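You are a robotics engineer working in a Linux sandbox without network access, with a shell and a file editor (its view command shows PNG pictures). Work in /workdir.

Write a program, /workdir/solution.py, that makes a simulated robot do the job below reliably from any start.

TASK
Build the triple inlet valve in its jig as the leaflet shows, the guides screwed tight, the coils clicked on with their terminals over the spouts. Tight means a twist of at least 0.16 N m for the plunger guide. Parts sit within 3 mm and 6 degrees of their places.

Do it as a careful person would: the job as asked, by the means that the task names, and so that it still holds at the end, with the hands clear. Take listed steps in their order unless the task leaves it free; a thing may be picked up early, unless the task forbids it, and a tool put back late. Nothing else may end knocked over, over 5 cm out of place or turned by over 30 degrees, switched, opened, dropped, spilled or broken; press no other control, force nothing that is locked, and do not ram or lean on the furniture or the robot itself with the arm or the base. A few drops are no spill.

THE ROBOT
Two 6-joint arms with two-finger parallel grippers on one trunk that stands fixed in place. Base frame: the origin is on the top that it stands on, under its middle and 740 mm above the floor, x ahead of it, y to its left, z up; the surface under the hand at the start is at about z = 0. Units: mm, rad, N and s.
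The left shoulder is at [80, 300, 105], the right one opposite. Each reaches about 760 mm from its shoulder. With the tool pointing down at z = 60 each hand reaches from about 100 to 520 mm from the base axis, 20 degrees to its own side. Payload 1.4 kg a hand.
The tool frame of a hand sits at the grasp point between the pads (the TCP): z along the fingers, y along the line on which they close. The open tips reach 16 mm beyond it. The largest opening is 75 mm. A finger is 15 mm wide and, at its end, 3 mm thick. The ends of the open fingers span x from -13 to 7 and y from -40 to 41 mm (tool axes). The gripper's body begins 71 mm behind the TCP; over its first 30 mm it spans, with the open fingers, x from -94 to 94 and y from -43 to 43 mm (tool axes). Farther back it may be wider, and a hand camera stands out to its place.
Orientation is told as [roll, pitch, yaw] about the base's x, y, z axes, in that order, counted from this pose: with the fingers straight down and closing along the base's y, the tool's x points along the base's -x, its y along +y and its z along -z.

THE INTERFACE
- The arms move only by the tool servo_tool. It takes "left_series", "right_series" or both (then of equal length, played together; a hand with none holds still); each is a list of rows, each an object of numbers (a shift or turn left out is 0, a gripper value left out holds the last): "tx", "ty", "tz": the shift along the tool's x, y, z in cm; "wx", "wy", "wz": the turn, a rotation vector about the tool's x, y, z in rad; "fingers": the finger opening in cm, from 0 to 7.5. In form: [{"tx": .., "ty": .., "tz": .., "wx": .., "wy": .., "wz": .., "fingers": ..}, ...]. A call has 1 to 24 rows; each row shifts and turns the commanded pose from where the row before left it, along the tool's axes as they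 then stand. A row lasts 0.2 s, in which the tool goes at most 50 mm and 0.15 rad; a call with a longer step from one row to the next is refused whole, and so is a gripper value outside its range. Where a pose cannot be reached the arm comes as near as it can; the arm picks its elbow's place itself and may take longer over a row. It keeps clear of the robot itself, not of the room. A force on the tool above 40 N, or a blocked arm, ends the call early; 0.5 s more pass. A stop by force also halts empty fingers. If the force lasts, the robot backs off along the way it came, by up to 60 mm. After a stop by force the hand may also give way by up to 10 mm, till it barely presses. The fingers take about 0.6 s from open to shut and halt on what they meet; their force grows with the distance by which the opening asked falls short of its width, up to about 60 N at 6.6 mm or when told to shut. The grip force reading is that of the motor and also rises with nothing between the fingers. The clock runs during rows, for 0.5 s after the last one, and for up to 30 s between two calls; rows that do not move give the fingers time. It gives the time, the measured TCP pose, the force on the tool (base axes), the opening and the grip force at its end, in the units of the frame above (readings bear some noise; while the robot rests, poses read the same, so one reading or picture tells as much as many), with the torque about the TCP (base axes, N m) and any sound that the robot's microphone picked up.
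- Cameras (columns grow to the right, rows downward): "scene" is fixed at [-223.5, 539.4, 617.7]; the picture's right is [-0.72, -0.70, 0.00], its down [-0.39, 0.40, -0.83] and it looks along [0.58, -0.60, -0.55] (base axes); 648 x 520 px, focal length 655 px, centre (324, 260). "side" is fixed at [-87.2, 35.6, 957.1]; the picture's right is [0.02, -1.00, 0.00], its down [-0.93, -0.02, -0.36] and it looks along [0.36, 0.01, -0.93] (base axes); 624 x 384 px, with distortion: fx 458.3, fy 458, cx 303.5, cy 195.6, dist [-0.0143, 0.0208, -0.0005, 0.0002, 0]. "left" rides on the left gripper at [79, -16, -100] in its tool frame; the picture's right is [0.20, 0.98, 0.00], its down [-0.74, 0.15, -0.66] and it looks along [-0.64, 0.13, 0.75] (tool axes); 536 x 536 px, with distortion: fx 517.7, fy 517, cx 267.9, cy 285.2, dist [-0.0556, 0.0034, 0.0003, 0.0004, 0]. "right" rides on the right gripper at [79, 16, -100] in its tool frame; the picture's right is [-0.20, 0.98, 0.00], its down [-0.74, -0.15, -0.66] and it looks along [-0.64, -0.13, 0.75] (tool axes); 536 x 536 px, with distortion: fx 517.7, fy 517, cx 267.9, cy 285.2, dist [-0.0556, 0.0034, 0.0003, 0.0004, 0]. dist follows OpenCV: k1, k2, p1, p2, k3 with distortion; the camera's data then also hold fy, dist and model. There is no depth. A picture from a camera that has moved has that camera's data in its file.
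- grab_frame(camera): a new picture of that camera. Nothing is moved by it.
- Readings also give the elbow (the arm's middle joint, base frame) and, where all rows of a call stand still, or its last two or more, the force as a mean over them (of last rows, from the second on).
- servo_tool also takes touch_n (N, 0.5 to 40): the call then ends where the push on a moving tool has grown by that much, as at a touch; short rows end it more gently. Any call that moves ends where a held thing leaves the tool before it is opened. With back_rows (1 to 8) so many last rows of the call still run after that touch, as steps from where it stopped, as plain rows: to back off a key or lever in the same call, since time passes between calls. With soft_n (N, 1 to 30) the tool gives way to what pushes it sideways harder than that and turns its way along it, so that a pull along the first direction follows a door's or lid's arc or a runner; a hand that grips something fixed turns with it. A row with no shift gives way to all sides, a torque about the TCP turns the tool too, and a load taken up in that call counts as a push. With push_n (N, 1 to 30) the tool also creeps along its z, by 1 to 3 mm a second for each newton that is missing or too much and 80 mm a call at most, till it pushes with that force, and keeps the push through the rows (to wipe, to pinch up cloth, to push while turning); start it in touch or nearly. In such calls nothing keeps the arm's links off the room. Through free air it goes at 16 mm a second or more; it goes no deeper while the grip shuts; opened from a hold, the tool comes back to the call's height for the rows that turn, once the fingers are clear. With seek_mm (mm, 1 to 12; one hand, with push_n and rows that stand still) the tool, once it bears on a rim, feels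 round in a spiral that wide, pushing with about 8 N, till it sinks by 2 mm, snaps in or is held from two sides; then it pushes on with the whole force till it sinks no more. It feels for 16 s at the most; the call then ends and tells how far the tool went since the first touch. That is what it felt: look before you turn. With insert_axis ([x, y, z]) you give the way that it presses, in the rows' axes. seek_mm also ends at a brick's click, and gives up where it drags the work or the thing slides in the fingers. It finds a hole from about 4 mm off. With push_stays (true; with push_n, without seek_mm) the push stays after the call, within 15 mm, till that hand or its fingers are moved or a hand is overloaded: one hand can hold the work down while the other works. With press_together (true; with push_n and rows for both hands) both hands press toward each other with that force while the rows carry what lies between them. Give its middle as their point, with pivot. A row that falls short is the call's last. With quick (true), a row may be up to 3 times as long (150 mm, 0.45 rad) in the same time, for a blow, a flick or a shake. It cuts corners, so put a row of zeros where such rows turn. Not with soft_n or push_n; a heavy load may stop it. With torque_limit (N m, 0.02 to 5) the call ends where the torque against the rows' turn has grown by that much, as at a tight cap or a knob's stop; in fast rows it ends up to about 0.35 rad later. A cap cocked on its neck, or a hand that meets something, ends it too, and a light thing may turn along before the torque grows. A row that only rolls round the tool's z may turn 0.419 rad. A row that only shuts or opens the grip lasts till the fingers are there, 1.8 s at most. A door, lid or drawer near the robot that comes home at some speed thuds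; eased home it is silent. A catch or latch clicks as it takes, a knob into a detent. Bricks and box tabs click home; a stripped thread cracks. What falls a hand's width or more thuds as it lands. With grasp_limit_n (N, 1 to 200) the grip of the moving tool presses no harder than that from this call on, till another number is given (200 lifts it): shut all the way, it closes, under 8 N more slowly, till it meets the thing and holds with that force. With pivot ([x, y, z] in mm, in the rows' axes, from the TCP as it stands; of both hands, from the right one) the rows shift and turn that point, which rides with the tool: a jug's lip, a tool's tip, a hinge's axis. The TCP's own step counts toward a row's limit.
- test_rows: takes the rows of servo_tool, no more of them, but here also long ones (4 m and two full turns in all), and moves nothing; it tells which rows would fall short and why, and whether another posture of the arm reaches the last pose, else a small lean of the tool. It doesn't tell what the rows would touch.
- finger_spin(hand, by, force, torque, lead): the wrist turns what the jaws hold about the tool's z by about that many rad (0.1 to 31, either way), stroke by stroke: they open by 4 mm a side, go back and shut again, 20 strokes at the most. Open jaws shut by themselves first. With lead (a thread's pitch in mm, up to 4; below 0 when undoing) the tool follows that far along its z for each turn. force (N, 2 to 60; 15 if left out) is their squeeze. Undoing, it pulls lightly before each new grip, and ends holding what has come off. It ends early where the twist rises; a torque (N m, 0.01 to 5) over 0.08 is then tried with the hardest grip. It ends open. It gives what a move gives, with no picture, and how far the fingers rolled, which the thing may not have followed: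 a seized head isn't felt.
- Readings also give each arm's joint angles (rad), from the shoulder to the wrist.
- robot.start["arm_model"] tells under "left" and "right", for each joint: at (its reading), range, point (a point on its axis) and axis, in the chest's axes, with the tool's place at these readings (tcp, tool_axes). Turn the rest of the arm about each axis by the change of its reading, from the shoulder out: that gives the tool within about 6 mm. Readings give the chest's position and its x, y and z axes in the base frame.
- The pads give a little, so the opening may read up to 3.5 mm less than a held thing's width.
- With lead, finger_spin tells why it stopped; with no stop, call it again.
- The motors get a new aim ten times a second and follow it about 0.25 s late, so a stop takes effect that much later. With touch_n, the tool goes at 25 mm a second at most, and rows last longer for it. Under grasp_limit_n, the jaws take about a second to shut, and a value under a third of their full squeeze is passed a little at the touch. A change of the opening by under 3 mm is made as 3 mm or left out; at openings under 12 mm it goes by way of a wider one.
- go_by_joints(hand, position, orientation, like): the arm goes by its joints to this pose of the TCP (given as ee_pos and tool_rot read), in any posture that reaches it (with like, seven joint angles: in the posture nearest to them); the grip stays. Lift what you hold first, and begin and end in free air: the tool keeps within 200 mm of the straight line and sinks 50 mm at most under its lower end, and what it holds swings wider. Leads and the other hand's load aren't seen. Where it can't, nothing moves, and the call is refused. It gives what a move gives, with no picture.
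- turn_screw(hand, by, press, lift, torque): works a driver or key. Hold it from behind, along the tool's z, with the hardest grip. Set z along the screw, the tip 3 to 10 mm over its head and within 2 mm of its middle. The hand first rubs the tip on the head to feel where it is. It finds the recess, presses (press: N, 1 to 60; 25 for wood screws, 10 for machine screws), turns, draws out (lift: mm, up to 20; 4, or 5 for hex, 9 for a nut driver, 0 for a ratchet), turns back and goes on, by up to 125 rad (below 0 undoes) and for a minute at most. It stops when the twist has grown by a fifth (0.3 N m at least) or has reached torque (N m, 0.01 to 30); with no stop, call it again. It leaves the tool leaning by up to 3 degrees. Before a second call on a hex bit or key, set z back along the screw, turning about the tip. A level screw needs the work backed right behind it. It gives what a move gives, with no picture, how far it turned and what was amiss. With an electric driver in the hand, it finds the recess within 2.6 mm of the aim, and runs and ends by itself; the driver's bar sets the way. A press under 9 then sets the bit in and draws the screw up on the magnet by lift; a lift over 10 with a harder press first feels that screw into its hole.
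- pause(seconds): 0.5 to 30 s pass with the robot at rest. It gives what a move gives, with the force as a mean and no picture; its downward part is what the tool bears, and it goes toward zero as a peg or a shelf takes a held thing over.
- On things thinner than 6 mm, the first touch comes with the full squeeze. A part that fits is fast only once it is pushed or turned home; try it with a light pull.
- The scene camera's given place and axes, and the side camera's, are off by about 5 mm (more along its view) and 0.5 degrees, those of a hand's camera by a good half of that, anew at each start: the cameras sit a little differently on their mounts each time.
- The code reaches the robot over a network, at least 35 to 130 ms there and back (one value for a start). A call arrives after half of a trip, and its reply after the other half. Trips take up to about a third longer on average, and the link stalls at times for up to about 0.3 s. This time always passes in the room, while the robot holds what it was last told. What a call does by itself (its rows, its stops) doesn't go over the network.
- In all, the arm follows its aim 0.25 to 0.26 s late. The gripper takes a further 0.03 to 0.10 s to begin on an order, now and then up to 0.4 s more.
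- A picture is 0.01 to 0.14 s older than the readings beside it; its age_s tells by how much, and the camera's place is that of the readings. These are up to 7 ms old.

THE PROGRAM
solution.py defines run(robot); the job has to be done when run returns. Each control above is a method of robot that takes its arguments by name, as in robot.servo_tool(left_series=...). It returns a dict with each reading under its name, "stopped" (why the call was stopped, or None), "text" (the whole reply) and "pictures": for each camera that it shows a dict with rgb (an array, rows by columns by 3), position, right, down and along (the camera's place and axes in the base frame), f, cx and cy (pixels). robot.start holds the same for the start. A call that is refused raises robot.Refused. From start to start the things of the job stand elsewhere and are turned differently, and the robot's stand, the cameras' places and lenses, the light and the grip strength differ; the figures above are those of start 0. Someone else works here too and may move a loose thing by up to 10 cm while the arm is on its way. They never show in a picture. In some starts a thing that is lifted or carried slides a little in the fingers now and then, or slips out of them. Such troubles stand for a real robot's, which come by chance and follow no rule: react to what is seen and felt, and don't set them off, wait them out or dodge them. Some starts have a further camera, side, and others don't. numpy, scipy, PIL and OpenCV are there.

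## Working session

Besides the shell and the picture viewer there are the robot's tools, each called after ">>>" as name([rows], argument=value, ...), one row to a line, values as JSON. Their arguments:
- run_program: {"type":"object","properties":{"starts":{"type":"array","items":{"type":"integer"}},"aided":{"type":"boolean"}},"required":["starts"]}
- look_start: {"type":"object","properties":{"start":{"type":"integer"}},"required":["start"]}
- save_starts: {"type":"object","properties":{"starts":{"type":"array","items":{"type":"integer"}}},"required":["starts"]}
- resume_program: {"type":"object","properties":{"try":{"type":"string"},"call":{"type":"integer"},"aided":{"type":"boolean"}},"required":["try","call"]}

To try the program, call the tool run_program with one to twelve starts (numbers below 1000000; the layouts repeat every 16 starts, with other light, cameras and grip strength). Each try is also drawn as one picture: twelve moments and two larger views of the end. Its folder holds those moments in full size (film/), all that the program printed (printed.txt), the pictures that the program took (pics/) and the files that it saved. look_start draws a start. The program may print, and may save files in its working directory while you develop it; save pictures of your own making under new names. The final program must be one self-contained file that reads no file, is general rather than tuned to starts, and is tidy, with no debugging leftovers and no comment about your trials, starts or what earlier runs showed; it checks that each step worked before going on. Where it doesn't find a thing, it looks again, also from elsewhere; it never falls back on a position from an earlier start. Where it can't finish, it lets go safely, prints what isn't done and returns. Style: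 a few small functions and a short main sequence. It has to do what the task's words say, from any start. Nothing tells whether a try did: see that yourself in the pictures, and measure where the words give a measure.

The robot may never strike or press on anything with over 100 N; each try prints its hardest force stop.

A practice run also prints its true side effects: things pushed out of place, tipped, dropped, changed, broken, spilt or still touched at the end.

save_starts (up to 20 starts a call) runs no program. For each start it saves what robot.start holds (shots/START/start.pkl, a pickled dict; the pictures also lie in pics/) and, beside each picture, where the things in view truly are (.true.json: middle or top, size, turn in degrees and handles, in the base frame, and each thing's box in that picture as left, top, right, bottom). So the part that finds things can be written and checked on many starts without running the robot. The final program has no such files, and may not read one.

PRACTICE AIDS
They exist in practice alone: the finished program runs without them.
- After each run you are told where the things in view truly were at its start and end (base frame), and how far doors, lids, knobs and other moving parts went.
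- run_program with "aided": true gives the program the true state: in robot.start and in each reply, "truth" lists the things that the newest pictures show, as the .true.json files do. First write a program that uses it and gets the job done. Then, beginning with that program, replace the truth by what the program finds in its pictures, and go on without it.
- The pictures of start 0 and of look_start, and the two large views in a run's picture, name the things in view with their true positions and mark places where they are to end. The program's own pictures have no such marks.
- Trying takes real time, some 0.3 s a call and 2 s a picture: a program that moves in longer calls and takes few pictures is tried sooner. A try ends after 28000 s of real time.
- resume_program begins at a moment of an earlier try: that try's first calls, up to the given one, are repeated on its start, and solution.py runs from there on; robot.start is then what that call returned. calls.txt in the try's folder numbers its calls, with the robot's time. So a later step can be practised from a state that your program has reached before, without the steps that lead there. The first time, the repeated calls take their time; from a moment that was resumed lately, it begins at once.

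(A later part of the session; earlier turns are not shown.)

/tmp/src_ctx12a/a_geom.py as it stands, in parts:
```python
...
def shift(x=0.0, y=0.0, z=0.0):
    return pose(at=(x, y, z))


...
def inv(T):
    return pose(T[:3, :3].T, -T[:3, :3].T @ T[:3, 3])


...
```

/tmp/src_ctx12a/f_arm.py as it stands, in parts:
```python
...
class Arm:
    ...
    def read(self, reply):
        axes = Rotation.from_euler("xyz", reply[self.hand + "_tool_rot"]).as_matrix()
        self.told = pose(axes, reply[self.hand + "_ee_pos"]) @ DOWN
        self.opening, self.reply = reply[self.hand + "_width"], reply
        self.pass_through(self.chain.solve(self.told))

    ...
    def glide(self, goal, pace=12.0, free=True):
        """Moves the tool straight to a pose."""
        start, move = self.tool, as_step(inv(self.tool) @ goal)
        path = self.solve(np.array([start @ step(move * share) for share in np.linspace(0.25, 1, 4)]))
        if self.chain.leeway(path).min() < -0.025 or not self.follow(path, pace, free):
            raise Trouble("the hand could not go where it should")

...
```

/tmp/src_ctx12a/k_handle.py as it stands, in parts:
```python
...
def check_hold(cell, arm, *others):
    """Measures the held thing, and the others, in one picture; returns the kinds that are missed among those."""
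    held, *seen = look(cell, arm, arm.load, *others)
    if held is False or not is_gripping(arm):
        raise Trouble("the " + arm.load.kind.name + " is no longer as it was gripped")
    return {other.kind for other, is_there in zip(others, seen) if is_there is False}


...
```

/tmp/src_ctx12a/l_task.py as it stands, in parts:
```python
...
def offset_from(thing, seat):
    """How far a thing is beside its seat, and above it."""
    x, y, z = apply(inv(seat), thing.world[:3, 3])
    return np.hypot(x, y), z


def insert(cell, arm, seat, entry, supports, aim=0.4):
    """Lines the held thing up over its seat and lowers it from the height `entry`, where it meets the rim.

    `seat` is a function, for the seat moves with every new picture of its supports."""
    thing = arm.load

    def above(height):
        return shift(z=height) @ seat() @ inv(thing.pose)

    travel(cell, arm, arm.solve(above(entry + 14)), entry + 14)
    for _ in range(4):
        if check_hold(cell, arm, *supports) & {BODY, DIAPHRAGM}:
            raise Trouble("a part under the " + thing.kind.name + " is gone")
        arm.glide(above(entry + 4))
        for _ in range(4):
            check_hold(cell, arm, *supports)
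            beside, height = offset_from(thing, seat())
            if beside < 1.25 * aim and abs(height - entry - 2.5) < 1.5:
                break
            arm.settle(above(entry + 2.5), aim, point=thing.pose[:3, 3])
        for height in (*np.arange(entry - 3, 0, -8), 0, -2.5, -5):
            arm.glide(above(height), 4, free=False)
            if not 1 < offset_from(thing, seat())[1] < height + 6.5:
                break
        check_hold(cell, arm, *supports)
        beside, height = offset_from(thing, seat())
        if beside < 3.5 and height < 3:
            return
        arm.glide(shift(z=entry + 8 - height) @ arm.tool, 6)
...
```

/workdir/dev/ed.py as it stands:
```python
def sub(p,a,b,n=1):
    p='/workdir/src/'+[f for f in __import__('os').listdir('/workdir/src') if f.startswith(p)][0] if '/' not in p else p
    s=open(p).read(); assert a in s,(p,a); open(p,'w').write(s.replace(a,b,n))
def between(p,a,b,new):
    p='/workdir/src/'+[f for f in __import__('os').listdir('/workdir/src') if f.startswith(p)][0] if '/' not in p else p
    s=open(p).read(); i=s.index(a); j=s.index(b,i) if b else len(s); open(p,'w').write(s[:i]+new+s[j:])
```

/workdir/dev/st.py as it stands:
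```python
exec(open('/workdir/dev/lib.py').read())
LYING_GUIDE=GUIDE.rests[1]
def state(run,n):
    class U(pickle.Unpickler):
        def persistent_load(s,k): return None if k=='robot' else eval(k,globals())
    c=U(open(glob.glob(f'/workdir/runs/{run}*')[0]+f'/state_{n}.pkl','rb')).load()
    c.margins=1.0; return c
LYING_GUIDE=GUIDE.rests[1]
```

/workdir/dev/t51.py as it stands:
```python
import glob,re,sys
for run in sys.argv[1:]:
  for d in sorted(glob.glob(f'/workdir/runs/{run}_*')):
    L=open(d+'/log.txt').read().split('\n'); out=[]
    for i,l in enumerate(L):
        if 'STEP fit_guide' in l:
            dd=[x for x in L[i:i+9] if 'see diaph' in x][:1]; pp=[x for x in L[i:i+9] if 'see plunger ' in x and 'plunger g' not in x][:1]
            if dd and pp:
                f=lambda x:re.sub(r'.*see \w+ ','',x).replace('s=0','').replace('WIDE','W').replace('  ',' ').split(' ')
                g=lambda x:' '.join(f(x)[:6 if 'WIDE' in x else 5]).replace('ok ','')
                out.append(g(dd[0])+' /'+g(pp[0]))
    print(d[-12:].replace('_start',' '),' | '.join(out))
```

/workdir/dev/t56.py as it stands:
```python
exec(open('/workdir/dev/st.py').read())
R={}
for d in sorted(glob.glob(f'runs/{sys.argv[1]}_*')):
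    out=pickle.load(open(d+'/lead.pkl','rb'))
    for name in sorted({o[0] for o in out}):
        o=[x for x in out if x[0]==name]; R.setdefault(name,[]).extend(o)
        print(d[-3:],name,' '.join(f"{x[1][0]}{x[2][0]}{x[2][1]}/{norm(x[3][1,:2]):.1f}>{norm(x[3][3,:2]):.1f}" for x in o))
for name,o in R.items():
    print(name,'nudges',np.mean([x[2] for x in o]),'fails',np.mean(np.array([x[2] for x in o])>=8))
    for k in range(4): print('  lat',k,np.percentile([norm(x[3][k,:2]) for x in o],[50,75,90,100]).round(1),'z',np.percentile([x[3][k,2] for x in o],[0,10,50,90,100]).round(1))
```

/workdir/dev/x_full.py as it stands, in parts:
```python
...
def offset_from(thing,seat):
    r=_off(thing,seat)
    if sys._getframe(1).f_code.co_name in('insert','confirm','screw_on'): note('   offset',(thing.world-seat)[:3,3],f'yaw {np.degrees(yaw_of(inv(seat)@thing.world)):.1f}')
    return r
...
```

>>> run_program(starts=[657,653,450,664,476,461], aided=true)

```text
start 657: the program ran to its end; ended at 490 s after 240 calls; force stops 0; side effects: none; picture: runs/058_start657/film.png
truly, at the start (base frame, mm): valve body middle [213.0, 341.0, 17.0], turned 176.0 degrees; diaphragm middle [160.0, 54.0, 10.0], turned 157.0 degrees; plunger middle [225.0, -115.0, 20.0], turned -90.0 degrees; diaphragm middle [161.0, 191.0, 10.0], turned 148.0 degrees; plunger middle [265.0, -115.0, 20.0], turned -90.0 degrees; diaphragm middle [346.0, 209.0, 10.0], turned 108.0 degrees; plunger middle [305.0, -115.0, 20.0], turned -90.0 degrees; plunger guide middle [253.0, -305.0, 14.0], turned 159.0 degrees; coil middle [424.0, -236.0, 12.0], turned 140.0 degrees; plunger guide middle [358.0, -185.0, 14.0], turned -86.0 degrees; coil middle [380.0, -74.0, 12.0],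 turned -40.0 degrees; plunger guide middle [409.0, 20.0, 14.0], turned 10.0 degrees; coil middle [58.0, -123.0, 12.0], turned 149.0 degrees; leaflet middle [569.0, 158.0, 133.0], turned -82.0 degrees
truly, at the end (base frame, mm): valve body middle [213.0, 341.0, 17.0], turned 176.0 degrees; diaphragm middle [160.0, 54.0, 10.0], turned 157.0 degrees; diaphragm middle [161.0, 191.0, 10.0], turned 148.0 degrees; diaphragm middle [346.0, 209.0, 10.0], turned 108.0 degrees; plunger guide middle [253.0, -305.0, 14.0], turned 159.0 degrees; coil middle [424.0, -236.0, 12.0], turned 140.0 degrees; plunger guide middle [358.0, -185.0, 14.0], turned -86.0 degrees; coil middle [380.0, -74.0, 12.0], turned -40.0 degrees; plunger guide middle [409.0, 20.0, 14.0], turned 10.0 degrees; coil middle [58.0, -123.0, 12.0], turned 149.0 degrees

start 653: the program ran to its end; ended at 553 s after 283 calls; force stops 0; side effects: none; picture: runs/058_start653/film.png
truly, at the start (base frame, mm): valve body middle [164.0, -84.0, 17.0], turned 139.0 degrees; diaphragm middle [306.0, 86.0, 10.0], turned -129.0 degrees; diaphragm middle [379.0, 308.0, 10.0], turned -48.0 degrees; diaphragm middle [459.0, -143.0, 10.0], turned 169.0 degrees; plunger guide middle [575.0, -315.0, 14.0], turned -26.0 degrees; coil middle [458.0, -309.0, 12.0], turned 98.0 degrees; plunger guide middle [381.0, -69.0, 14.0], turned 156.0 degrees; coil middle [279.0, -284.0, 12.0], turned -90.0 degrees; plunger guide middle [307.0, -435.0, 14.0], turned 156.0 degrees; coil middle [453.0, -189.0, 12.0], turned -91.0 degrees; leaflet middle [618.0, -20.0, 133.0], turned -94.0 degrees
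truly, at the end (base frame, mm): valve body middle [164.0, -84.0, 17.0], turned 139.0 degrees; diaphragm middle [306.0, 86.0, 10.0], turned -129.0 degrees; diaphragm middle [379.0, 308.0, 10.0], turned -48.0 degrees; diaphragm middle [459.0, -143.0, 10.0], turned 169.0 degrees; plunger guide middle [575.0, -315.0, 14.0], turned -26.0 degrees; coil middle [458.0, -309.0, 12.0], turned 98.0 degrees; plunger guide middle [381.0, -69.0, 14.0], turned 156.0 degrees; coil middle [279.0, -284.0, 12.0], turned -90.0 degrees; plunger guide middle [307.0, -435.0, 14.0], turned 156.0 degrees; coil middle [453.0, -189.0, 12.0], turned -91.0 degrees

start 450: the program ran to its end; ended at 510 s after 246 calls; force stops 0; side effects: none; picture: runs/058_start450/film.png
truly, at the start (base frame, mm): valve body middle [423.0, 353.0, 17.0], turned -105.0 degrees; diaphragm middle [283.0, 233.0, 10.0], turned 108.0 degrees; plunger middle [225.0, -115.0, 20.0], turned -90.0 degrees; diaphragm middle [403.0, 176.0, 10.0], turned 159.0 degrees; plunger middle [265.0, -115.0, 20.0], turned -90.0 degrees; diaphragm middle [96.0, 35.0, 10.0], turned -30.0 degrees; plunger middle [305.0, -115.0, 20.0], turned -90.0 degrees; plunger guide middle [376.0, -94.0, 14.0], turned 155.0 degrees; coil middle [148.0, -60.0, 12.0], turned -132.0 degrees; plunger guide middle [182.0, 97.0, 14.0], turned 102.0 degrees; coil middle [36.0, -130.0, 12.0], turned -119.0 degrees; plunger guide middle [348.0, -340.0, 14.0], turned 142.0 degrees; coil middle [456.0, -48.0, 12.0], turned -155.0 degrees; leaflet middle [619.0, 65.0, 133.0], turned -91.0 degrees
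truly, at the end (base frame, mm): valve body middle [423.0, 353.0, 17.0], turned -105.0 degrees; diaphragm middle [283.0, 233.0, 10.0], turned 108.0 degrees; diaphragm middle [403.0, 176.0, 10.0], turned 159.0 degrees; diaphragm middle [96.0, 35.0, 10.0], turned -30.0 degrees; plunger guide middle [376.0, -94.0, 14.0], turned 155.0 degrees; coil middle [148.0, -60.0, 12.0], turned -132.0 degrees; plunger guide middle [182.0, 97.0, 14.0], turned 102.0 degrees; coil middle [36.0, -130.0, 12.0], turned -119.0 degrees; plunger guide middle [348.0, -340.0, 14.0], turned 142.0 degrees; coil middle [456.0, -48.0, 12.0], turned -155.0 degrees

start 664: the program ran to its end; ended at 515 s after 257 calls; force stops 0; side effects: none; picture: runs/058_start664/film.png
truly, at the start (base frame, mm): valve body middle [30.0, 473.0, 17.0], turned 152.0 degrees; diaphragm middle [316.0, 237.0, 10.0], turned 172.0 degrees; plunger middle [175.0, 35.0, 20.0], turned -90.0 degrees; diaphragm middle [5.0, 228.0, 10.0], turned 106.0 degrees; plunger middle [215.0, 35.0, 20.0], turned -90.0 degrees; diaphragm middle [302.0, 300.0, 10.0], turned 43.0 degrees; plunger middle [255.0, 35.0, 20.0], turned -90.0 degrees; plunger guide middle [457.0, -153.0, 14.0], turned -46.0 degrees; coil middle [113.0, -3.0, 12.0], turned -141.0 degrees; plunger guide middle [370.0, -190.0, 14.0], turned -49.0 degrees; coil middle [321.0, -31.0, 12.0], turned -39.0 degrees; plunger guide middle [134.0, -115.0, 14.0], turned -140.0 degrees; coil middle [316.0, 150.0, 12.0], turned 24.0 degrees; leaflet middle [466.0, 283.0, 133.0], turned -91.0 degrees
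truly, at the end (base frame, mm): valve body middle [30.0, 473.0, 17.0], turned 152.0 degrees; diaphragm middle [316.0, 237.0, 10.0], turned 172.0 degrees; plunger middle [175.0, 35.0, 20.0], turned -90.0 degrees; diaphragm middle [5.0, 228.0, 10.0], turned 106.0 degrees; plunger middle [215.0, 35.0, 20.0], turned -90.0 degrees; diaphragm middle [302.0, 300.0, 10.0], turned 43.0 degrees; plunger guide middle [457.0, -153.0, 14.0], turned -46.0 degrees; coil middle [113.0, -3.0, 12.0], turned -141.0 degrees; plunger guide middle [370.0, -190.0, 14.0], turned -49.0 degrees; coil middle [321.0, -31.0, 12.0], turned -39.0 degrees; plunger guide middle [134.0, -115.0, 14.0], turned -140.0 degrees; coil middle [316.0, 150.0, 12.0], turned 24.0 degrees; leaflet middle [466.0, 283.0, 133.0], turned -91.0 degrees

start 476: the program ran to its end; ended at 579 s after 289 calls; force stops 0; side effects: none; picture: runs/058_start476/film.png
truly, at the start (base frame, mm): valve body middle [389.0, 187.0, 17.0], turned 88.0 degrees; diaphragm middle [185.0, -125.0, 10.0], turned -138.0 degrees; diaphragm middle [417.0, 49.0, 10.0], turned 75.0 degrees; diaphragm middle [393.0, -24.0, 10.0], turned 110.0 degrees; plunger guide middle [268.0, -537.0, 14.0], turned 114.0 degrees; coil middle [436.0, -383.0, 12.0], turned 27.0 degrees; plunger guide middle [406.0, -171.0, 14.0], turned 161.0 degrees; coil middle [308.0, -485.0, 12.0], turned -75.0 degrees; plunger guide middle [189.0, -251.0, 14.0], turned -91.0 degrees; coil middle [120.0, -465.0, 12.0], turned -116.0 degrees; leaflet middle [626.0, -30.0, 133.0], turned -100.0 degrees
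truly, at the end (base frame, mm): valve body middle [389.0, 187.0, 17.0], turned 88.0 degrees; diaphragm middle [185.0, -125.0, 10.0], turned -138.0 degrees; diaphragm middle [417.0, 49.0, 10.0], turned 75.0 degrees; diaphragm middle [393.0, -24.0, 10.0], turned 110.0 degrees; plunger guide middle [268.0, -537.0, 14.0], turned 114.0 degrees; coil middle [436.0, -383.0, 12.0], turned 27.0 degrees; plunger guide middle [406.0, -171.0, 14.0], turned 161.0 degrees; coil middle [308.0, -485.0, 12.0], turned -75.0 degrees; plunger guide middle [189.0, -251.0, 14.0], turned -91.0 degrees; coil middle [120.0, -465.0, 12.0], turned -116.0 degrees

start 461: the program ran to its end; ended at 537 s after 257 calls; force stops 0; side effects: none; picture: runs/058_start461/film.png
truly, at the start (base frame, mm): valve body middle [164.0, -84.0, 17.0], turned 139.0 degrees; diaphragm middle [306.0, 86.0, 10.0], turned -129.0 degrees; diaphragm middle [379.0, 308.0, 10.0], turned -48.0 degrees; diaphragm middle [459.0, -143.0, 10.0], turned 169.0 degrees; plunger guide middle [575.0, -315.0, 14.0], turned -26.0 degrees; coil middle [458.0, -309.0, 12.0], turned 98.0 degrees; plunger guide middle [381.0, -69.0, 14.0], turned 156.0 degrees; coil middle [279.0, -284.0, 12.0], turned -90.0 degrees; plunger guide middle [307.0, -435.0, 14.0], turned 156.0 degrees; coil middle [453.0, -189.0, 12.0], turned -91.0 degrees; leaflet middle [618.0, -20.0, 133.0], turned -94.0 degrees
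truly, at the end (base frame, mm): valve body middle [164.0, -84.0, 17.0], turned 139.0 degrees; diaphragm middle [306.0, 86.0, 10.0], turned -129.0 degrees; diaphragm middle [379.0, 308.0, 10.0], turned -48.0 degrees; diaphragm middle [459.0, -143.0, 10.0], turned 169.0 degrees; plunger guide middle [575.0, -315.0, 14.0], turned -26.0 degrees; coil middle [458.0, -309.0, 12.0], turned 98.0 degrees; plunger guide middle [381.0, -69.0, 14.0], turned 156.0 degrees; coil middle [279.0, -284.0, 12.0], turned -90.0 degrees; plunger guide middle [307.0, -435.0, 14.0], turned 156.0 degrees; coil middle [453.0, -189.0, 12.0], turned -91.0 degrees
```

```bash
cd /workdir; python3 dev/t56.py 058
```

```text
450 v0 l28/0.7>0.8 l28/2.7>0.4 l20/1.0>0.8 l70/0.4>0.7 r38/2.4>0.6 r50/2.0>0.6 r10/0.6>0.3
450 v2 l61/1.1>0.4 l15/0.8>0.2 l12/0.4>0.8 l36/0.7>0.5 r31/1.3>1.0 r72/0.5>0.2 r31/0.6>0.6
461 v0 l30/0.2>0.9 l71/0.7>1.0 l83/2.8>0.3 l20/2.2>1.0 r81/1.2>0.3 r22/0.8>1.2 r50/0.3>0.2
461 v2 l31/0.3>0.6 l78/2.0>0.8 l88/0.5>0.9 l13/0.2>0.7 r13/2.2>0.6 r18/1.4>0.6 r41/1.5>0.4
476 v0 l43/1.6>1.4 l45/2.9>0.8 l85/3.0>0.7 l55/1.0>0.5 r40/1.7>0.5 r80/1.4>0.9 r60/1.8>0.5
476 v2 l41/3.2>0.2 l81/2.2>0.8 l88/2.0>0.9 l88/0.8>0.9 r71/0.9>0.9 r58/1.3>0.8 r43/1.4>0.2
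653 v0 l20/1.5>0.3 l44/1.0>0.9 l87/1.7>0.5 l40/1.1>0.5 r88/1.3>0.9 r50/1.3>0.7 r60/0.4>0.5
653 v2 l11/0.7>1.0 l58/1.9>1.6 l88/1.0>0.1 l44/0.8>0.3 r55/1.2>0.5 r24/0.8>0.7 r86/0.5>0.5
657 v0 l51/1.6>0.4 l51/3.3>0.7 l41/1.9>1.1 l20/1.3>0.8 r21/1.7>1.4 r30/0.6>1.9 r10/0.3>0.9
657 v2 l61/0.9>0.2 l61/1.1>0.7 l83/0.3>0.5 l55/0.9>0.9 r51/2.3>1.2 r16/2.3>0.9 r44/0.5>0.7
664 v0 l50/1.3>0.3 l42/1.8>0.1 l51/0.9>0.7 l40/0.3>0.8 r87/0.7>1.2 r12/1.7>1.0 r61/0.2>1.1
664 v2 l21/0.7>1.3 l37/0.4>1.7 l55/1.6>1.0 l41/0.9>0.1 r62/2.0>0.4 r48/2.8>0.2 r14/1.3>1.0
v0 nudges 3.25 fails 0.13095238095238096
  lat 0 [1.3 1.6 1.9 2.7] z [-4.2 -2.6 -0.8  1.   4.1]
  lat 1 [1.3 1.8 2.6 3.3] z [-4.  -2.4 -0.8  1.3  2.3]
  lat 2 [0.8 1.1 1.5 2.8] z [-3.4 -2.   0.1  1.4  2.6]
  lat 3 [0.7 0.9 1.2 1.9] z [-3.4 -1.8  0.2  1.3  2.1]
v2 nudges 4.178571428571429 fails 0.19047619047619047
  lat 0 [0.9 1.7 2.1 2.6] z [-4.4 -3.1 -1.   0.1  3.6]
  lat 1 [1.  1.6 2.2 3.2] z [-4.2 -3.2 -1.2  0.7  1.7]
  lat 2 [0.7 1.2 1.5 1.9] z [-3.4 -2.6 -0.5  1.8  2.4]
  lat 3 [0.7 0.9 1.  1.7] z [-3.1 -2.6 -0.3  1.3  1.6]
```

```bash
cd /workdir && cat > /tmp/e2.py <<'EOF'
exec(open('/workdir/dev/ed.py').read())
between('l_',"        for height in (*np.arange(entry - 3, 0, -8), 0, -2.5, -5):","        check_hold(cell, arm, *supports)\n        beside, height = offset_from(thing, seat())\n        if beside < 3.5","        lower(arm, seat(), entry)\n")
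sub('l_',"def insert(cell, arm, seat, entry, supports, aim=0.4):",'''def lower(arm, seat, entry):
    """Lowers the held thing till it is in its seat or held up, steering against the arm's drift."""
    thing, drift = arm.load, np.zeros(3)
    for height in (*np.arange(entry - 3, 0, -8), 0, -2.5, -5):
        arm.glide(shift(*height * Z - drift) @ seat @ inv(thing.pose), 4, free=False)
        beside, reached = offset_from(thing, seat)
        if not 1 < reached < height + 6.5:
            return
        if height > 7 and beside > 0.8:
            drift += (thing.world - seat)[:3, 3] * (1, 1, 0) * (1 - 0.8 / beside)


def insert(cell, arm, seat, entry, supports, aim=0.4):''')
EOF
python3 /tmp/e2.py; sed -n 10,55p src/l_task.py
sed -i "s/co_name in('insert','confirm','screw_on')/co_name in('insert','lower','confirm','screw_on')/" dev/x_full.py
grep -l "does not click" runs/0[4-5]*/log.txt; cat dev/sum.sh; python3 build.py x_log x_full
```

```text
def lower(arm, seat, entry):
    """Lowers the held thing till it is in its seat or held up, steering against the arm's drift."""
    thing, drift = arm.load, np.zeros(3)
    for height in (*np.arange(entry - 3, 0, -8), 0, -2.5, -5):
        arm.glide(shift(*height * Z - drift) @ seat @ inv(thing.pose), 4, free=False)
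        beside, reached = offset_from(thing, seat)
        if not 1 < reached < height + 6.5:
            return
        if height > 7 and beside > 0.8:
            drift += (thing.world - seat)[:3, 3] * (1, 1, 0) * (1 - 0.8 / beside)


def insert(cell, arm, seat, entry, supports, aim=0.4):
    """Lines the held thing up over its seat and lowers it from the height `entry`, where it meets the rim.

    `seat` is a function, for the seat moves with every new picture of its supports."""
    thing = arm.load

    def above(height):
        return shift(z=height) @ seat() @ inv(thing.pose)

    travel(cell, arm, arm.solve(above(entry + 14)), entry + 14)
    for _ in range(4):
        if check_hold(cell, arm, *supports) & {BODY, DIAPHRAGM}:
            raise Trouble("a part under the " + thing.kind.name + " is gone")
        arm.glide(above(entry + 4))
        for _ in range(4):
            check_hold(cell, arm, *supports)
            beside, height = offset_from(thing, seat())
            if beside < 1.25 * aim and abs(height - entry - 2.5) < 1.5:
                break
            arm.settle(above(entry + 2.5), aim, point=thing.pose[:3, 3])
        lower(arm, seat(), entry)
        check_hold(cell, arm, *supports)
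        beside, height = offset_from(thing, seat())
        if beside < 3.5 and height < 3:
            return
        arm.glide(shift(z=entry + 8 - height) @ arm.tool, 6)
    raise Trouble("the " + thing.kind.name + " does not go into its place")


def into_rack(cell, arm, hole):
    rack = cell.all(RACK)[0]
    offset = inv(rack.pose) @ hole
runs/056_start651/log.txt
#!/bin/bash
for d in /workdir/runs/$1*; do echo "== $(basename $d) $(grep -c STEP $d/log.txt) steps, $(tail -1 $d/log.txt | cut -c1-14) $(head -c 200 $d/printed.txt)"; awk '/STEP/{s=$0; sub(/.*STEP /,"",s)} /TROUBLE/{m=$0; sub(/.* : /,"",m); if(m!=last||$2!=ln) print substr($0,1,13),s,"::",m; last=m; ln=$2} />>/&&!/torque grew/&&!/heard: snap *$/&&!/None stops so far[^|]*$/{m=$0; sub(/.*>> /,"",m); print substr($0,1,13),s,">>",substr(m,1,170)}' $d/log.txt | head -${2:-14}; grep -A40 Traceback $d/log.txt | tail -5; done
2114 lines
```

>>> run_program(starts=[688,689,690,692,693,694,696,698,699,700,701,703])

```text
start 688: the program ran to its end; ended at 1640 s after 900 calls; force stops 0; side effects: none; picture: runs/059_start688/film.png
truly, at the start (base frame, mm): valve body middle [411.0, 148.0, 17.0], turned 88.0 degrees; diaphragm middle [306.0, 261.0, 10.0], turned 57.0 degrees; diaphragm middle [341.0, 316.0, 10.0], turned 179.0 degrees; plunger middle [265.0, -215.0, 20.0], turned -90.0 degrees; diaphragm middle [85.0, -32.0, 10.0], turned 27.0 degrees; plunger middle [305.0, -215.0, 20.0], turned -90.0 degrees; plunger guide middle [2.0, -111.0, 14.0], turned 14.0 degrees; coil middle [375.0, -294.0, 12.0], turned 89.0 degrees; plunger guide middle [343.0, 16.0, 14.0], turned -43.0 degrees; coil middle [105.0, -134.0, 12.0], turned -143.0 degrees; plunger guide middle [148.0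, -72.0, 14.0], turned -95.0 degrees; coil middle [253.0, -328.0, 12.0], turned 144.0 degrees; leaflet middle [601.0, -79.0, 133.0], turned -91.0 degrees
truly, at the end (base frame, mm): valve body middle [254.0, -50.0, 25.0], turned -91.0 degrees; diaphragm middle [254.0, -105.0, 44.0], turned 7.0 degrees; diaphragm middle [254.0, -50.0, 44.0], turned -153.0 degrees; diaphragm middle [255.0, 5.0, 44.0], turned 52.0 degrees; plunger guide middle [254.0, -105.0, 60.0], turned -165.0 degrees; coil middle [249.0, 5.0, 71.0], turned -90.0 degrees; plunger guide middle [256.0, 5.0, 60.0], turned 178.0 degrees; coil middle [248.0, -105.0, 71.0], turned -91.0 degrees; plunger guide middle [255.0, -50.0, 60.0], turned -126.0 degrees; coil middle [248.0, -50.0, 71.0], turned -91.0 degrees

start 689: the program ran to its end; ended at 1677 s after 835 calls; force stops 0; side effects: none; picture: runs/059_start689/film.png
truly, at the start (base frame, mm): valve body middle [213.0, 341.0, 17.0], turned 176.0 degrees; diaphragm middle [160.0, 54.0, 10.0], turned 157.0 degrees; plunger middle [225.0, -115.0, 20.0], turned -90.0 degrees; diaphragm middle [161.0, 191.0, 10.0], turned 148.0 degrees; plunger middle [265.0, -115.0, 20.0], turned -90.0 degrees; diaphragm middle [346.0, 209.0, 10.0], turned 108.0 degrees; plunger middle [305.0, -115.0, 20.0], turned -90.0 degrees; plunger guide middle [253.0, -305.0, 14.0], turned 159.0 degrees; coil middle [424.0, -236.0, 12.0], turned 140.0 degrees; plunger guide middle [358.0, -185.0, 14.0], turned -86.0 degrees; coil middle [380.0, -74.0, 12.0], turned -40.0 degrees; plunger guide middle [409.0, 20.0, 14.0], turned 10.0 degrees; coil middle [58.0, -123.0, 12.0], turned 149.0 degrees; leaflet middle [569.0, 158.0, 133.0],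 turned -82.0 degrees
truly, at the end (base frame, mm): valve body middle [254.0, 51.0, 25.0], turned -90.0 degrees; diaphragm middle [255.0, 105.0, 44.0], turned 161.0 degrees; diaphragm middle [254.0, -4.0, 44.0], turned 113.0 degrees; diaphragm middle [254.0, 50.0, 44.0], turned 74.0 degrees; plunger guide middle [255.0, -4.0, 60.0], turned 165.0 degrees; coil middle [248.0, -4.0, 71.0], turned -90.0 degrees; plunger guide middle [255.0, 51.0, 60.0], turned 146.0 degrees; coil middle [249.0, 106.0, 71.0], turned -90.0 degrees; plunger guide middle [256.0, 106.0, 60.0], turned 161.0 degrees; coil middle [248.0, 51.0, 71.0], turned -91.0 degrees

start 690: the program ran to its end; ended at 1567 s after 809 calls; force stops 0; side effects: none; picture: runs/059_start690/film.png
truly, at the start (base frame, mm): valve body middle [423.0, 353.0, 17.0], turned -105.0 degrees; diaphragm middle [283.0, 233.0, 10.0], turned 108.0 degrees; plunger middle [225.0, -115.0, 20.0], turned -90.0 degrees; diaphragm middle [403.0, 176.0, 10.0], turned 159.0 degrees; plunger middle [265.0, -115.0, 20.0], turned -90.0 degrees; diaphragm middle [96.0, 35.0, 10.0], turned -30.0 degrees; plunger middle [305.0, -115.0, 20.0], turned -90.0 degrees; plunger guide middle [376.0, -94.0, 14.0], turned 155.0 degrees; coil middle [148.0, -60.0, 12.0], turned -132.0 degrees; plunger guide middle [182.0, 97.0, 14.0], turned 102.0 degrees; coil middle [36.0, -130.0, 12.0], turned -119.0 degrees; plunger guide middle [348.0, -340.0, 14.0], turned 142.0 degrees; coil middle [456.0, -48.0, 12.0], turned -155.0 degrees; leaflet middle [619.0, 65.0, 133.0], turned -91.0 degrees
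truly, at the end (base frame, mm): valve body middle [253.0, 50.0, 25.0], turned -90.0 degrees; plunger guide middle [254.0, -5.0, 60.0], turned 32.0 degrees; coil middle [248.0, -5.0, 71.0], turned -90.0 degrees; plunger guide middle [255.0, 105.0, 60.0], turned 62.0 degrees; coil middle [248.0, 105.0, 71.0], turned -91.0 degrees; plunger guide middle [255.0, 50.0, 60.0], turned 143.0 degrees; coil middle [248.0, 50.0, 71.0], turned -90.0 degrees

start 692: the program ran to its end; ended at 1856 s after 1023 calls; force stops 0; side effects: none; picture: runs/059_start692/film.png
truly, at the start (base frame, mm): valve body middle [197.0, -95.0, 17.0], turned -167.0 degrees; diaphragm middle [82.0, -109.0, 10.0], turned -164.0 degrees; plunger middle [275.0, -365.0, 20.0], turned -90.0 degrees; diaphragm middle [310.0, 134.0, 10.0], turned 68.0 degrees; plunger middle [315.0, -365.0, 20.0], turned -90.0 degrees; diaphragm middle [413.0, -216.0, 10.0], turned -114.0 degrees; plunger middle [355.0, -365.0, 20.0], turned -90.0 degrees; plunger guide middle [447.0, -366.0, 14.0], turned 171.0 degrees; coil middle [279.0, -478.0, 12.0], turned 12.0 degrees; plunger guide middle [230.0, -205.0, 14.0], turned -48.0 degrees; coil middle [159.0, -319.0, 12.0], turned -66.0 degrees; plunger guide middle [45.0, -463.0, 14.0], turned -61.0 degrees; coil middle [396.0, -425.0, 12.0], turned -111.0 degrees; leaflet middle [612.0, -110.0, 133.0], turned -97.0 degrees
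truly, at the end (base frame, mm): valve body middle [303.0, -200.0, 25.0], turned -91.0 degrees; diaphragm middle [304.0, -255.0, 44.0], turned 125.0 degrees; diaphragm middle [306.0, -145.0, 44.0], turned 36.0 degrees; diaphragm middle [305.0, -200.0, 44.0], turned -106.0 degrees; plunger guide middle [304.0, -255.0, 60.0], turned -98.0 degrees; coil middle [298.0, -255.0, 71.0], turned -91.0 degrees; plunger guide middle [305.0, -200.0, 60.0], turned -144.0 degrees; coil middle [299.0, -145.0, 71.0], turned -91.0 degrees; plunger guide middle [305.0, -145.0, 60.0], turned 27.0 degrees; coil middle [298.0, -200.0, 71.0], turned -91.0 degrees

start 693: the program ran to its end; ended at 1761 s after 876 calls; force stops 0; side effects: none; picture: runs/059_start693/film.png
truly, at the start (base frame, mm): valve body middle [423.0, 234.0, 17.0], turned -145.0 degrees; diaphragm middle [140.0, 196.0, 10.0], turned 114.0 degrees; plunger middle [275.0, -115.0, 20.0], turned -90.0 degrees; diaphragm middle [266.0, 225.0, 10.0], turned 45.0 degrees; plunger middle [315.0, -115.0, 20.0], turned -90.0 degrees; diaphragm middle [368.0, 396.0, 10.0], turned -127.0 degrees; plunger middle [355.0, -115.0, 20.0], turned -90.0 degrees; plunger guide middle [345.0, -216.0, 14.0], turned -11.0 degrees; coil middle [130.0, 65.0, 12.0], turned -154.0 degrees; plunger guide middle [191.0, 41.0, 14.0], turned 87.0 degrees; coil middle [410.0, 30.0, 12.0], turned -83.0 degrees; plunger guide middle [460.0, -105.0, 14.0], turned -85.0 degrees; coil middle [132.0, -88.0, 12.0], turned 79.0 degrees; leaflet middle [632.0, 80.0, 133.0], turned -92.0 degrees
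truly, at the end (base frame, mm): valve body middle [304.0, 49.0, 25.0], turned -90.0 degrees; diaphragm middle [305.0, 49.0, 44.0], turned 134.0 degrees; diaphragm middle [306.0, 104.0, 44.0], turned 33.0 degrees; diaphragm middle [304.0, -5.0, 44.0], turned 158.0 degrees; plunger guide middle [306.0, 104.0, 60.0], turned -136.0 degrees; coil middle [298.0, -6.0, 71.0], turned -91.0 degrees; plunger guide middle [305.0, 49.0, 60.0], turned 48.0 degrees; coil middle [299.0, 104.0, 71.0], turned -91.0 degrees; plunger guide middle [305.0, -6.0, 60.0], turned -17.0 degrees; coil middle [298.0, 49.0, 71.0], turned -90.0 degrees

start 694: the program ran to its end; ended at 1893 s after 959 calls; force stops 0; side effects: none; picture: runs/059_start694/film.png
truly, at the start (base frame, mm): valve body middle [175.0, -53.0, 17.0], turned 170.0 degrees; diaphragm middle [403.0, 264.0, 10.0], turned -165.0 degrees; diaphragm middle [360.0, 390.0, 10.0], turned 50.0 degrees; diaphragm middle [353.0, 170.0, 10.0], turned -50.0 degrees; plunger guide middle [343.0, -400.0, 14.0], turned 151.0 degrees; coil middle [139.0, -364.0, 12.0], turned -85.0 degrees; plunger guide middle [439.0, -24.0, 14.0], turned -63.0 degrees; coil middle [355.0, -292.0, 12.0], turned 99.0 degrees; plunger guide middle [466.0, -190.0, 14.0], turned -43.0 degrees; coil middle [322.0, -235.0, 12.0], turned 158.0 degrees; leaflet middle [641.0, -58.0, 133.0], turned -98.0 degrees
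truly, at the end (base frame, mm): valve body middle [303.0, 0.0, 25.0], turned -90.0 degrees; diaphragm middle [305.0, 0.0, 44.0], turned -128.0 degrees; diaphragm middle [305.0, -54.0, 44.0], turned -33.0 degrees; diaphragm middle [305.0, 55.0, 44.0], turned -55.0 degrees; plunger guide middle [304.0, -55.0, 60.0], turned -86.0 degrees; coil middle [299.0, 55.0, 71.0], turned -91.0 degrees; plunger guide middle [305.0, 55.0, 60.0], turned -48.0 degrees; coil middle [298.0, -55.0, 71.0], turned -91.0 degrees; plunger guide middle [305.0, 0.0, 60.0], turned -53.0 degrees; coil middle [298.0, 0.0, 71.0], turned -91.0 degrees

start 696: the program ran to its end; ended at 1899 s after 1161 calls; force stops 0; side effects: none; picture: runs/059_start696/film.png
truly, at the start (base frame, mm): valve body middle [30.0, 473.0, 17.0], turned 152.0 degrees; diaphragm middle [316.0, 237.0, 10.0], turned 172.0 degrees; diaphragm middle [5.0, 228.0, 10.0], turned 106.0 degrees; plunger middle [215.0, 35.0, 20.0], turned -90.0 degrees; diaphragm middle [302.0, 300.0, 10.0], turned 43.0 degrees; plunger guide middle [457.0, -153.0, 14.0], turned -46.0 degrees; coil middle [113.0, -3.0, 12.0], turned -141.0 degrees; plunger guide middle [370.0, -190.0, 14.0], turned -49.0 degrees; coil middle [321.0, -31.0, 12.0], turned -39.0 degrees; plunger guide middle [134.0, -115.0, 14.0], turned -140.0 degrees; coil middle [316.0, 150.0, 12.0], turned 24.0 degrees; leaflet middle [466.0, 283.0, 133.0], turned -91.0 degrees
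truly, at the end (base frame, mm): valve body middle [204.0, 200.0, 25.0], turned -90.0 degrees; diaphragm middle [206.0, 200.0, 44.0], turned -147.0 degrees; diaphragm middle [205.0, 146.0, 44.0], turned 60.0 degrees; plunger guide middle [205.0, 200.0, 60.0], turned -146.0 degrees; coil middle [198.0, 145.0, 71.0], turned -90.0 degrees; plunger guide middle [206.0, 255.0, 60.0], turned -55.0 degrees; coil middle [427.0, 49.0, 12.0], turned -82.0 degrees; plunger guide middle [205.0, 145.0, 60.0], turned 23.0 degrees; coil middle [198.0, 200.0, 71.0], turned -90.0 degrees; leaflet middle [466.0, 283.0, 133.0], turned -91.0 degrees
Stopped, as the coil cannot be gripped where it is. Not done: click on the left coil

start 698: the program ran to its end; ended at 1658 s after 858 calls; force stops 0; side effects: none; picture: runs/059_start698/film.png
truly, at the start (base frame, mm): valve body middle [175.0, 102.0, 17.0], turned -165.0 degrees; diaphragm middle [176.0, -20.0, 10.0], turned 155.0 degrees; plunger middle [275.0, -265.0, 20.0], turned -90.0 degrees; diaphragm middle [227.0, 203.0, 10.0], turned -49.0 degrees; plunger middle [315.0, -265.0, 20.0], turned -90.0 degrees; diaphragm middle [365.0, 42.0, 10.0], turned 91.0 degrees; plunger middle [355.0, -265.0, 20.0], turned -90.0 degrees; plunger guide middle [441.0, -12.0, 14.0], turned 8.0 degrees; coil middle [397.0, -195.0, 12.0], turned 155.0 degrees; plunger guide middle [242.0, -143.0, 17.0], turned -48.0 degrees; coil middle [394.0, -361.0, 12.0], turned -23.0 degrees; plunger guide middle [177.0, -356.0, 14.0], turned 25.0 degrees; coil middle [251.0, -493.0, 12.0], turned -70.0 degrees; leaflet middle [661.0, -29.0, 133.0], turned -87.0 degrees
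truly, at the end (base frame, mm): valve body middle [303.0, -100.0, 25.0], turned -90.0 degrees; diaphragm middle [305.0, -45.0, 44.0], turned 121.0 degrees; diaphragm middle [304.0, -155.0, 44.0], turned 156.0 degrees; diaphragm middle [304.0, -100.0, 44.0], turned 91.0 degrees; plunger guide middle [304.0, -155.0, 60.0], turned -15.0 degrees; coil middle [298.0, -100.0, 71.0], turned -91.0 degrees; plunger guide middle [305.0, -45.0, 60.0], turned 154.0 degrees; coil middle [298.0, -45.0, 71.0], turned -90.0 degrees; plunger guide middle [305.0, -100.0, 60.0], turned -124.0 degrees; coil middle [298.0, -155.0, 71.0], turned -91.0 degrees

start 699: the program ran to its end; ended at 1763 s after 936 calls; force stops 0; side effects: none; picture: runs/059_start699/film.png
truly, at the start (base frame, mm): valve body middle [213.0, 186.0, 17.0], turned 142.0 degrees; diaphragm middle [249.0, 53.0, 10.0], turned 89.0 degrees; plunger middle [275.0, -265.0, 20.0], turned -90.0 degrees; diaphragm middle [192.0, 37.0, 10.0], turned -105.0 degrees; plunger middle [315.0, -265.0, 20.0], turned -90.0 degrees; diaphragm middle [374.0, 88.0, 10.0], turned 124.0 degrees; plunger middle [355.0, -265.0, 20.0], turned -90.0 degrees; plunger guide middle [253.0, -459.0, 14.0], turned 14.0 degrees; coil middle [424.0, -542.0, 12.0], turned 26.0 degrees; plunger guide middle [389.0, -58.0, 14.0], turned -171.0 degrees; coil middle [503.0, -325.0, 12.0], turned -110.0 degrees; plunger guide middle [449.0, -175.0, 14.0], turned -96.0 degrees; coil middle [342.0, -383.0, 12.0], turned -3.0 degrees; leaflet middle [642.0, 5.0, 133.0], turned -86.0 degrees
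truly, at the end (base frame, mm): valve body middle [303.0, -99.0, 25.0], turned -90.0 degrees; diaphragm middle [304.0, -155.0, 44.0], turned 92.0 degrees; diaphragm middle [304.0, -45.0, 44.0], turned -143.0 degrees; diaphragm middle [304.0, -100.0, 44.0], turned 45.0 degrees; plunger guide middle [304.0, -99.0, 60.0], turned -130.0 degrees; coil middle [298.0, -154.0, 71.0], turned -90.0 degrees; plunger guide middle [304.0, -154.0, 60.0], turned 136.0 degrees; coil middle [298.0, -44.0, 71.0], turned -91.0 degrees; plunger guide middle [304.0, -44.0, 60.0], turned 175.0 degrees; coil middle [298.0, -99.0, 71.0], turned -90.0 degrees

start 700: the program ran to its end; ended at 1796 s after 1022 calls; force stops 0; side effects: none; picture: runs/059_start700/film.png
truly, at the start (base frame, mm): valve body middle [389.0, 187.0, 17.0], turned 88.0 degrees; diaphragm middle [185.0, -125.0, 10.0], turned -138.0 degrees; plunger middle [275.0, -265.0, 20.0], turned -90.0 degrees; diaphragm middle [417.0, 49.0, 10.0], turned 75.0 degrees; plunger middle [315.0, -265.0, 20.0], turned -90.0 degrees; diaphragm middle [393.0, -24.0, 10.0], turned 110.0 degrees; plunger middle [355.0, -265.0, 20.0], turned -90.0 degrees; plunger guide middle [268.0, -537.0, 14.0], turned 114.0 degrees; coil middle [436.0, -383.0, 12.0], turned 27.0 degrees; plunger guide middle [406.0, -171.0, 14.0], turned 161.0 degrees; coil middle [308.0, -485.0, 12.0], turned -75.0 degrees; plunger guide middle [189.0, -251.0, 14.0], turned -91.0 degrees; coil middle [120.0, -465.0, 12.0], turned -116.0 degrees; leaflet middle [626.0, -30.0, 133.0], turned -100.0 degrees
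truly, at the end (base frame, mm): valve body middle [303.0, -99.0, 25.0], turned -90.0 degrees; diaphragm middle [304.0, -154.0, 44.0], turned 174.0 degrees; diaphragm middle [305.0, -99.0, 44.0], turned 122.0 degrees; diaphragm middle [305.0, -44.0, 44.0], turned 151.0 degrees; plunger guide middle [304.0, -154.0, 60.0], turned 178.0 degrees; coil middle [298.0, -99.0, 71.0], turned -91.0 degrees; plunger guide middle [305.0, -44.0, 60.0], turned -141.0 degrees; coil middle [298.0, -154.0, 71.0], turned -91.0 degrees; plunger guide middle [305.0, -99.0, 60.0], turned -128.0 degrees; coil middle [299.0, -44.0, 71.0], turned -93.0 degrees

start 701: the program ran to its end; ended at 1751 s after 897 calls; force stops 0; side effects: none; picture: runs/059_start701/film.png
truly, at the start (base frame, mm): valve body middle [164.0, -84.0, 17.0], turned 139.0 degrees; diaphragm middle [306.0, 86.0, 10.0], turned -129.0 degrees; diaphragm middle [379.0, 308.0, 10.0], turned -48.0 degrees; diaphragm middle [459.0, -143.0, 10.0], turned 169.0 degrees; plunger middle [355.0, -215.0, 20.0], turned -90.0 degrees; plunger guide middle [575.0, -315.0, 14.0], turned -26.0 degrees; coil middle [458.0, -309.0, 12.0], turned 98.0 degrees; plunger guide middle [381.0, -69.0, 14.0], turned 156.0 degrees; coil middle [279.0, -284.0, 12.0], turned -90.0 degrees; plunger guide middle [307.0, -435.0, 14.0], turned 156.0 degrees; coil middle [453.0, -189.0, 12.0], turned -91.0 degrees; leaflet middle [618.0, -20.0, 133.0], turned -94.0 degrees
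truly, at the end (base frame, mm): valve body middle [303.0, -50.0, 25.0], turned -90.0 degrees; diaphragm middle [304.0, 5.0, 44.0], turned -51.0 degrees; diaphragm middle [304.0, -50.0, 44.0], turned -105.0 degrees; diaphragm middle [304.0, -105.0, 44.0], turned 152.0 degrees; plunger guide middle [305.0, 5.0, 60.0], turned 139.0 degrees; coil middle [298.0, -105.0, 71.0], turned -90.0 degrees; plunger guide middle [305.0, -50.0, 60.0], turned 136.0 degrees; coil middle [298.0, -50.0, 71.0], turned -90.0 degrees; plunger guide middle [305.0, -105.0, 60.0], turned 142.0 degrees; coil middle [298.0, 5.0, 71.0], turned -90.0 degrees

start 703: the program ran to its end; ended at 1743 s after 938 calls; force stops 0; side effects: none; picture: runs/059_start703/film.png
truly, at the start (base frame, mm): valve body middle [345.0, 313.0, 17.0], turned -78.0 degrees; diaphragm middle [455.0, 171.0, 10.0], turned 167.0 degrees; diaphragm middle [512.0, 310.0, 10.0], turned 180.0 degrees; diaphragm middle [444.0, -29.0, 10.0], turned -174.0 degrees; plunger guide middle [508.0, -277.0, 14.0], turned 140.0 degrees; coil middle [484.0, -112.0, 12.0], turned -170.0 degrees; plunger guide middle [361.0, -303.0, 14.0], turned -36.0 degrees; coil middle [242.0, -392.0, 12.0], turned 17.0 degrees; plunger guide middle [452.0, 92.0, 14.0], turned -62.0 degrees; coil middle [203.0, -254.0, 12.0], turned -65.0 degrees; leaflet middle [629.0, 52.0, 133.0], turned -91.0 degrees
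truly, at the end (base frame, mm): valve body middle [303.0, 0.0, 25.0], turned -90.0 degrees; diaphragm middle [305.0, 0.0, 44.0], turned 141.0 degrees; diaphragm middle [305.0, -55.0, 44.0], turned 78.0 degrees; diaphragm middle [305.0, 54.0, 44.0], turned 21.0 degrees; plunger guide middle [305.0, 55.0, 60.0], turned -39.0 degrees; coil middle [298.0, 55.0, 71.0], turned -90.0 degrees; plunger guide middle [305.0, 0.0, 60.0], turned -9.0 degrees; coil middle [298.0, 0.0, 71.0], turned -91.0 degrees; plunger guide middle [305.0, -55.0, 60.0], turned -136.0 degrees; coil middle [298.0, -55.0, 71.0], turned -90.0 degrees
```

```bash
cd /workdir; dev/sum.sh 059 12 | cut -c1-150; python3 dev/t51.py 059 | cut -c1-200
```

```text
== 059_start688 16 steps, [ 900  1913s]  
== 059_start689 16 steps, [ 835  2014s]  
== 059_start690 16 steps, [ 809  1860s]  
== 059_start692 16 steps, [1023  2181s]  
[ 930  2058s] fit_coil (55.0,) :: there is no free way for the arm
[ 946  2066s] fit_coil (55.0,) :: there is no free way for the arm
== 059_start693 16 steps, [ 876  2095s]  
== 059_start694 16 steps, [ 959  2212s]  
[  89   219s] fit_body () :: a place on the table cannot be seen
[ 130   297s] fit_body () :: a place on the table cannot be seen
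[ 768  1880s] fit_coil (0.0,) :: the coil is not where it was
[ 853  2050s] fit_coil (55.0,) :: there is no free way for the arm
[ 867  2057s] fit_coil (55.0,) :: there is no free way for the arm
== 059_start696 16 steps, [1161  2465s]  Stopped, as the coil cannot be gripped where it is. Not done: click on the left coil
[ 116   253s] fit_body () >> servo_tool {} stopped in row 7 (left hand): the held thing left the tool; the commanded pose is now the measured one stop
[ 116   253s] fit_body () :: the hand could not go where it should
[ 244   467s] fit_diaphragm (55.0,) :: there is no free way for the arm
[ 270   495s] fit_diaphragm (55.0,) :: there is no free way for the arm
[1144  2222s] fit_coil (55.0,) >> servo_tool {} stopped in row 5 (left hand): the held thing left the tool; the commanded pose is now the measured one
[1144  2222s] fit_coil (55.0,) :: the arm was stopped on its way
[1158  2246s] fit_coil (55.0,) :: the coil cannot be gripped where it is
[1159  2251s] fit_coil (55.0,) :: the coil cannot be gripped where it is
[1159  2252s] fit_coil (55.0,) :: the coil cannot be gripped where it is
[1159  2253s] fit_coil (55.0,) :: the coil cannot be gripped where it is
[1159  2255s] fit_coil (55.0,) :: the coil cannot be gripped where it is
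[1159  2256s] fit_coil (55.0,) :: the coil cannot be gripped where it is
== 059_start698 16 steps, [ 858  1963s]  
== 059_start699 16 steps, [ 936  2077s]  
== 059_start700 16 steps, [1022  2274s]  
[ 767  1923s] fit_coil (0.0,) >> servo_tool {} stopped in row 10 (right hand): the held thing left the tool; the commanded pose is now the measured on
[ 767  1923s] fit_coil (0.0,) :: the arm was stopped on its way
[ 835  2064s] fit_coil (55.0,) :: the coil cannot be gripped where it is
[ 983  2216s] fit_coil (55.0,) >> servo_tool {} None right hand out of reach, approached as far as the arm can: row 1 (row 1: joint 6 at its end (1 is
== 059_start701 16 steps, [ 897  2065s]  
== 059_start703 16 steps, [ 938  2142s]  
[ 119   281s] fit_diaphragm (-55.0,) :: the diaphragm is not where it was
059 688 .76 (0.2 -1.3 2.5 /.69 (-0.3 -0.0 0.8 | .69 (-1.9 -1.0 3.2 /.72 (-0.1 0.4 -1.3 | .68 (1.7 0.6 1.3 /.78 (0.4 0.6 0.4
059 689 .58 (-1.1 -0.1 0.9 /.58 (-0.1 -0.1 0.1 | .59 (-1.6 0.7 3.3 /.50 (0.5 -0.2 -1.7 | .66 (-0.4 0.7 2.8 /.66 (0.1 0.1 0.1
059 690 .73 (-0.3 1.3 3.0 /.62 (0.3 -0.2 -0.6 | .74 (-0.6 1.5 2.3 /.51 (-0.2 -0.0 0.3 | .68 (-0.4 -0.3 0.5 /.69 (-0.0 0.0 0.1
059 692 .69 (-0.8 -1.6 3.2 /.79 (-0.1 0.2 0.3 | .62 (-1.3 -0.4 1.1 /.70 (0.8 -0.1 -1.0 | .66 (-0.2 -0.6 0.5 /.67 (-0.3 -0.1 0.5
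059 693 .56 (-1.4 -0.8 1.7 /.58 (0.2 0.4 -0.5 | .72 (-0.3 1.3 2.3 /.59 (0.3 -0.3 -0.9 | .71 (-0.8 0.2 0.8 /.76 (-0.2 0.2 0.3
059 694 .61 (0.1 -0.2 0.2 /.61 (0.3 0.3 -0.3 | .58 (-1.6 0.4 1.9 /.70 (-1.2 -0.6 1.3 | .72 (-0.5 1.2 2.0 /.75 (-0.3 1.2 1.7
059 696 .62 (-1.1 0.4 2.0 /.61 (-1.2 0.3 1.7 | .66 (-0.8 -0.2 1.1 /.74 (-1.3 0.6 1.9
059 698 .66 (0.7 0.5 1.8 /.59 (-0.4 -0.4 1.3 | .58 (-0.8 -0.3 0.9 /.63 (-0.3 0.2 0.5 | .65 (-1.2 -1.1 2.4 /.58 (0.3 -0.9 -2.1
059 699 .64 (0.1 1.8 3.6 /.64 (-0.1 -0.5 -1.1 | .64 (-0.2 -0.1 0.2 /.63 (0.0 0.0 -0.0 | .59 (-0.9 -1.4 1.0 /.68 (-0.2 -0.0 0.1
059 700 .65 (-1.4 -0.4 3.1 /.53 (-0.2 0.3 1.0 | .63 (-0.9 1.0 2.8 /.56 (-0.3 0.3 1.1 | .61 (0.6 1.0 0.3 /.62 (0.6 0.2 -0.5
059 701 .72 (-0.9 -1.3 3.5 /.61 (-0.6 0.1 1.5 | .69 (-2.0 0.3 3.4 /.62 (0.7 -0.1 -0.4 | .62 (-2.2 0.1 3.7 /.66 (-0.4 0.0 -0.5
059 703 .73 (0.7 -0.5 0.9 /.70 (0.3 0.4 -0.4 | .64 (-0.8 0.9 0.9 /.58 (0.0 -0.1 -0.1 | .71 (0.1 -0.6 0.2 /.73 (0.1 0.3 0.3
```

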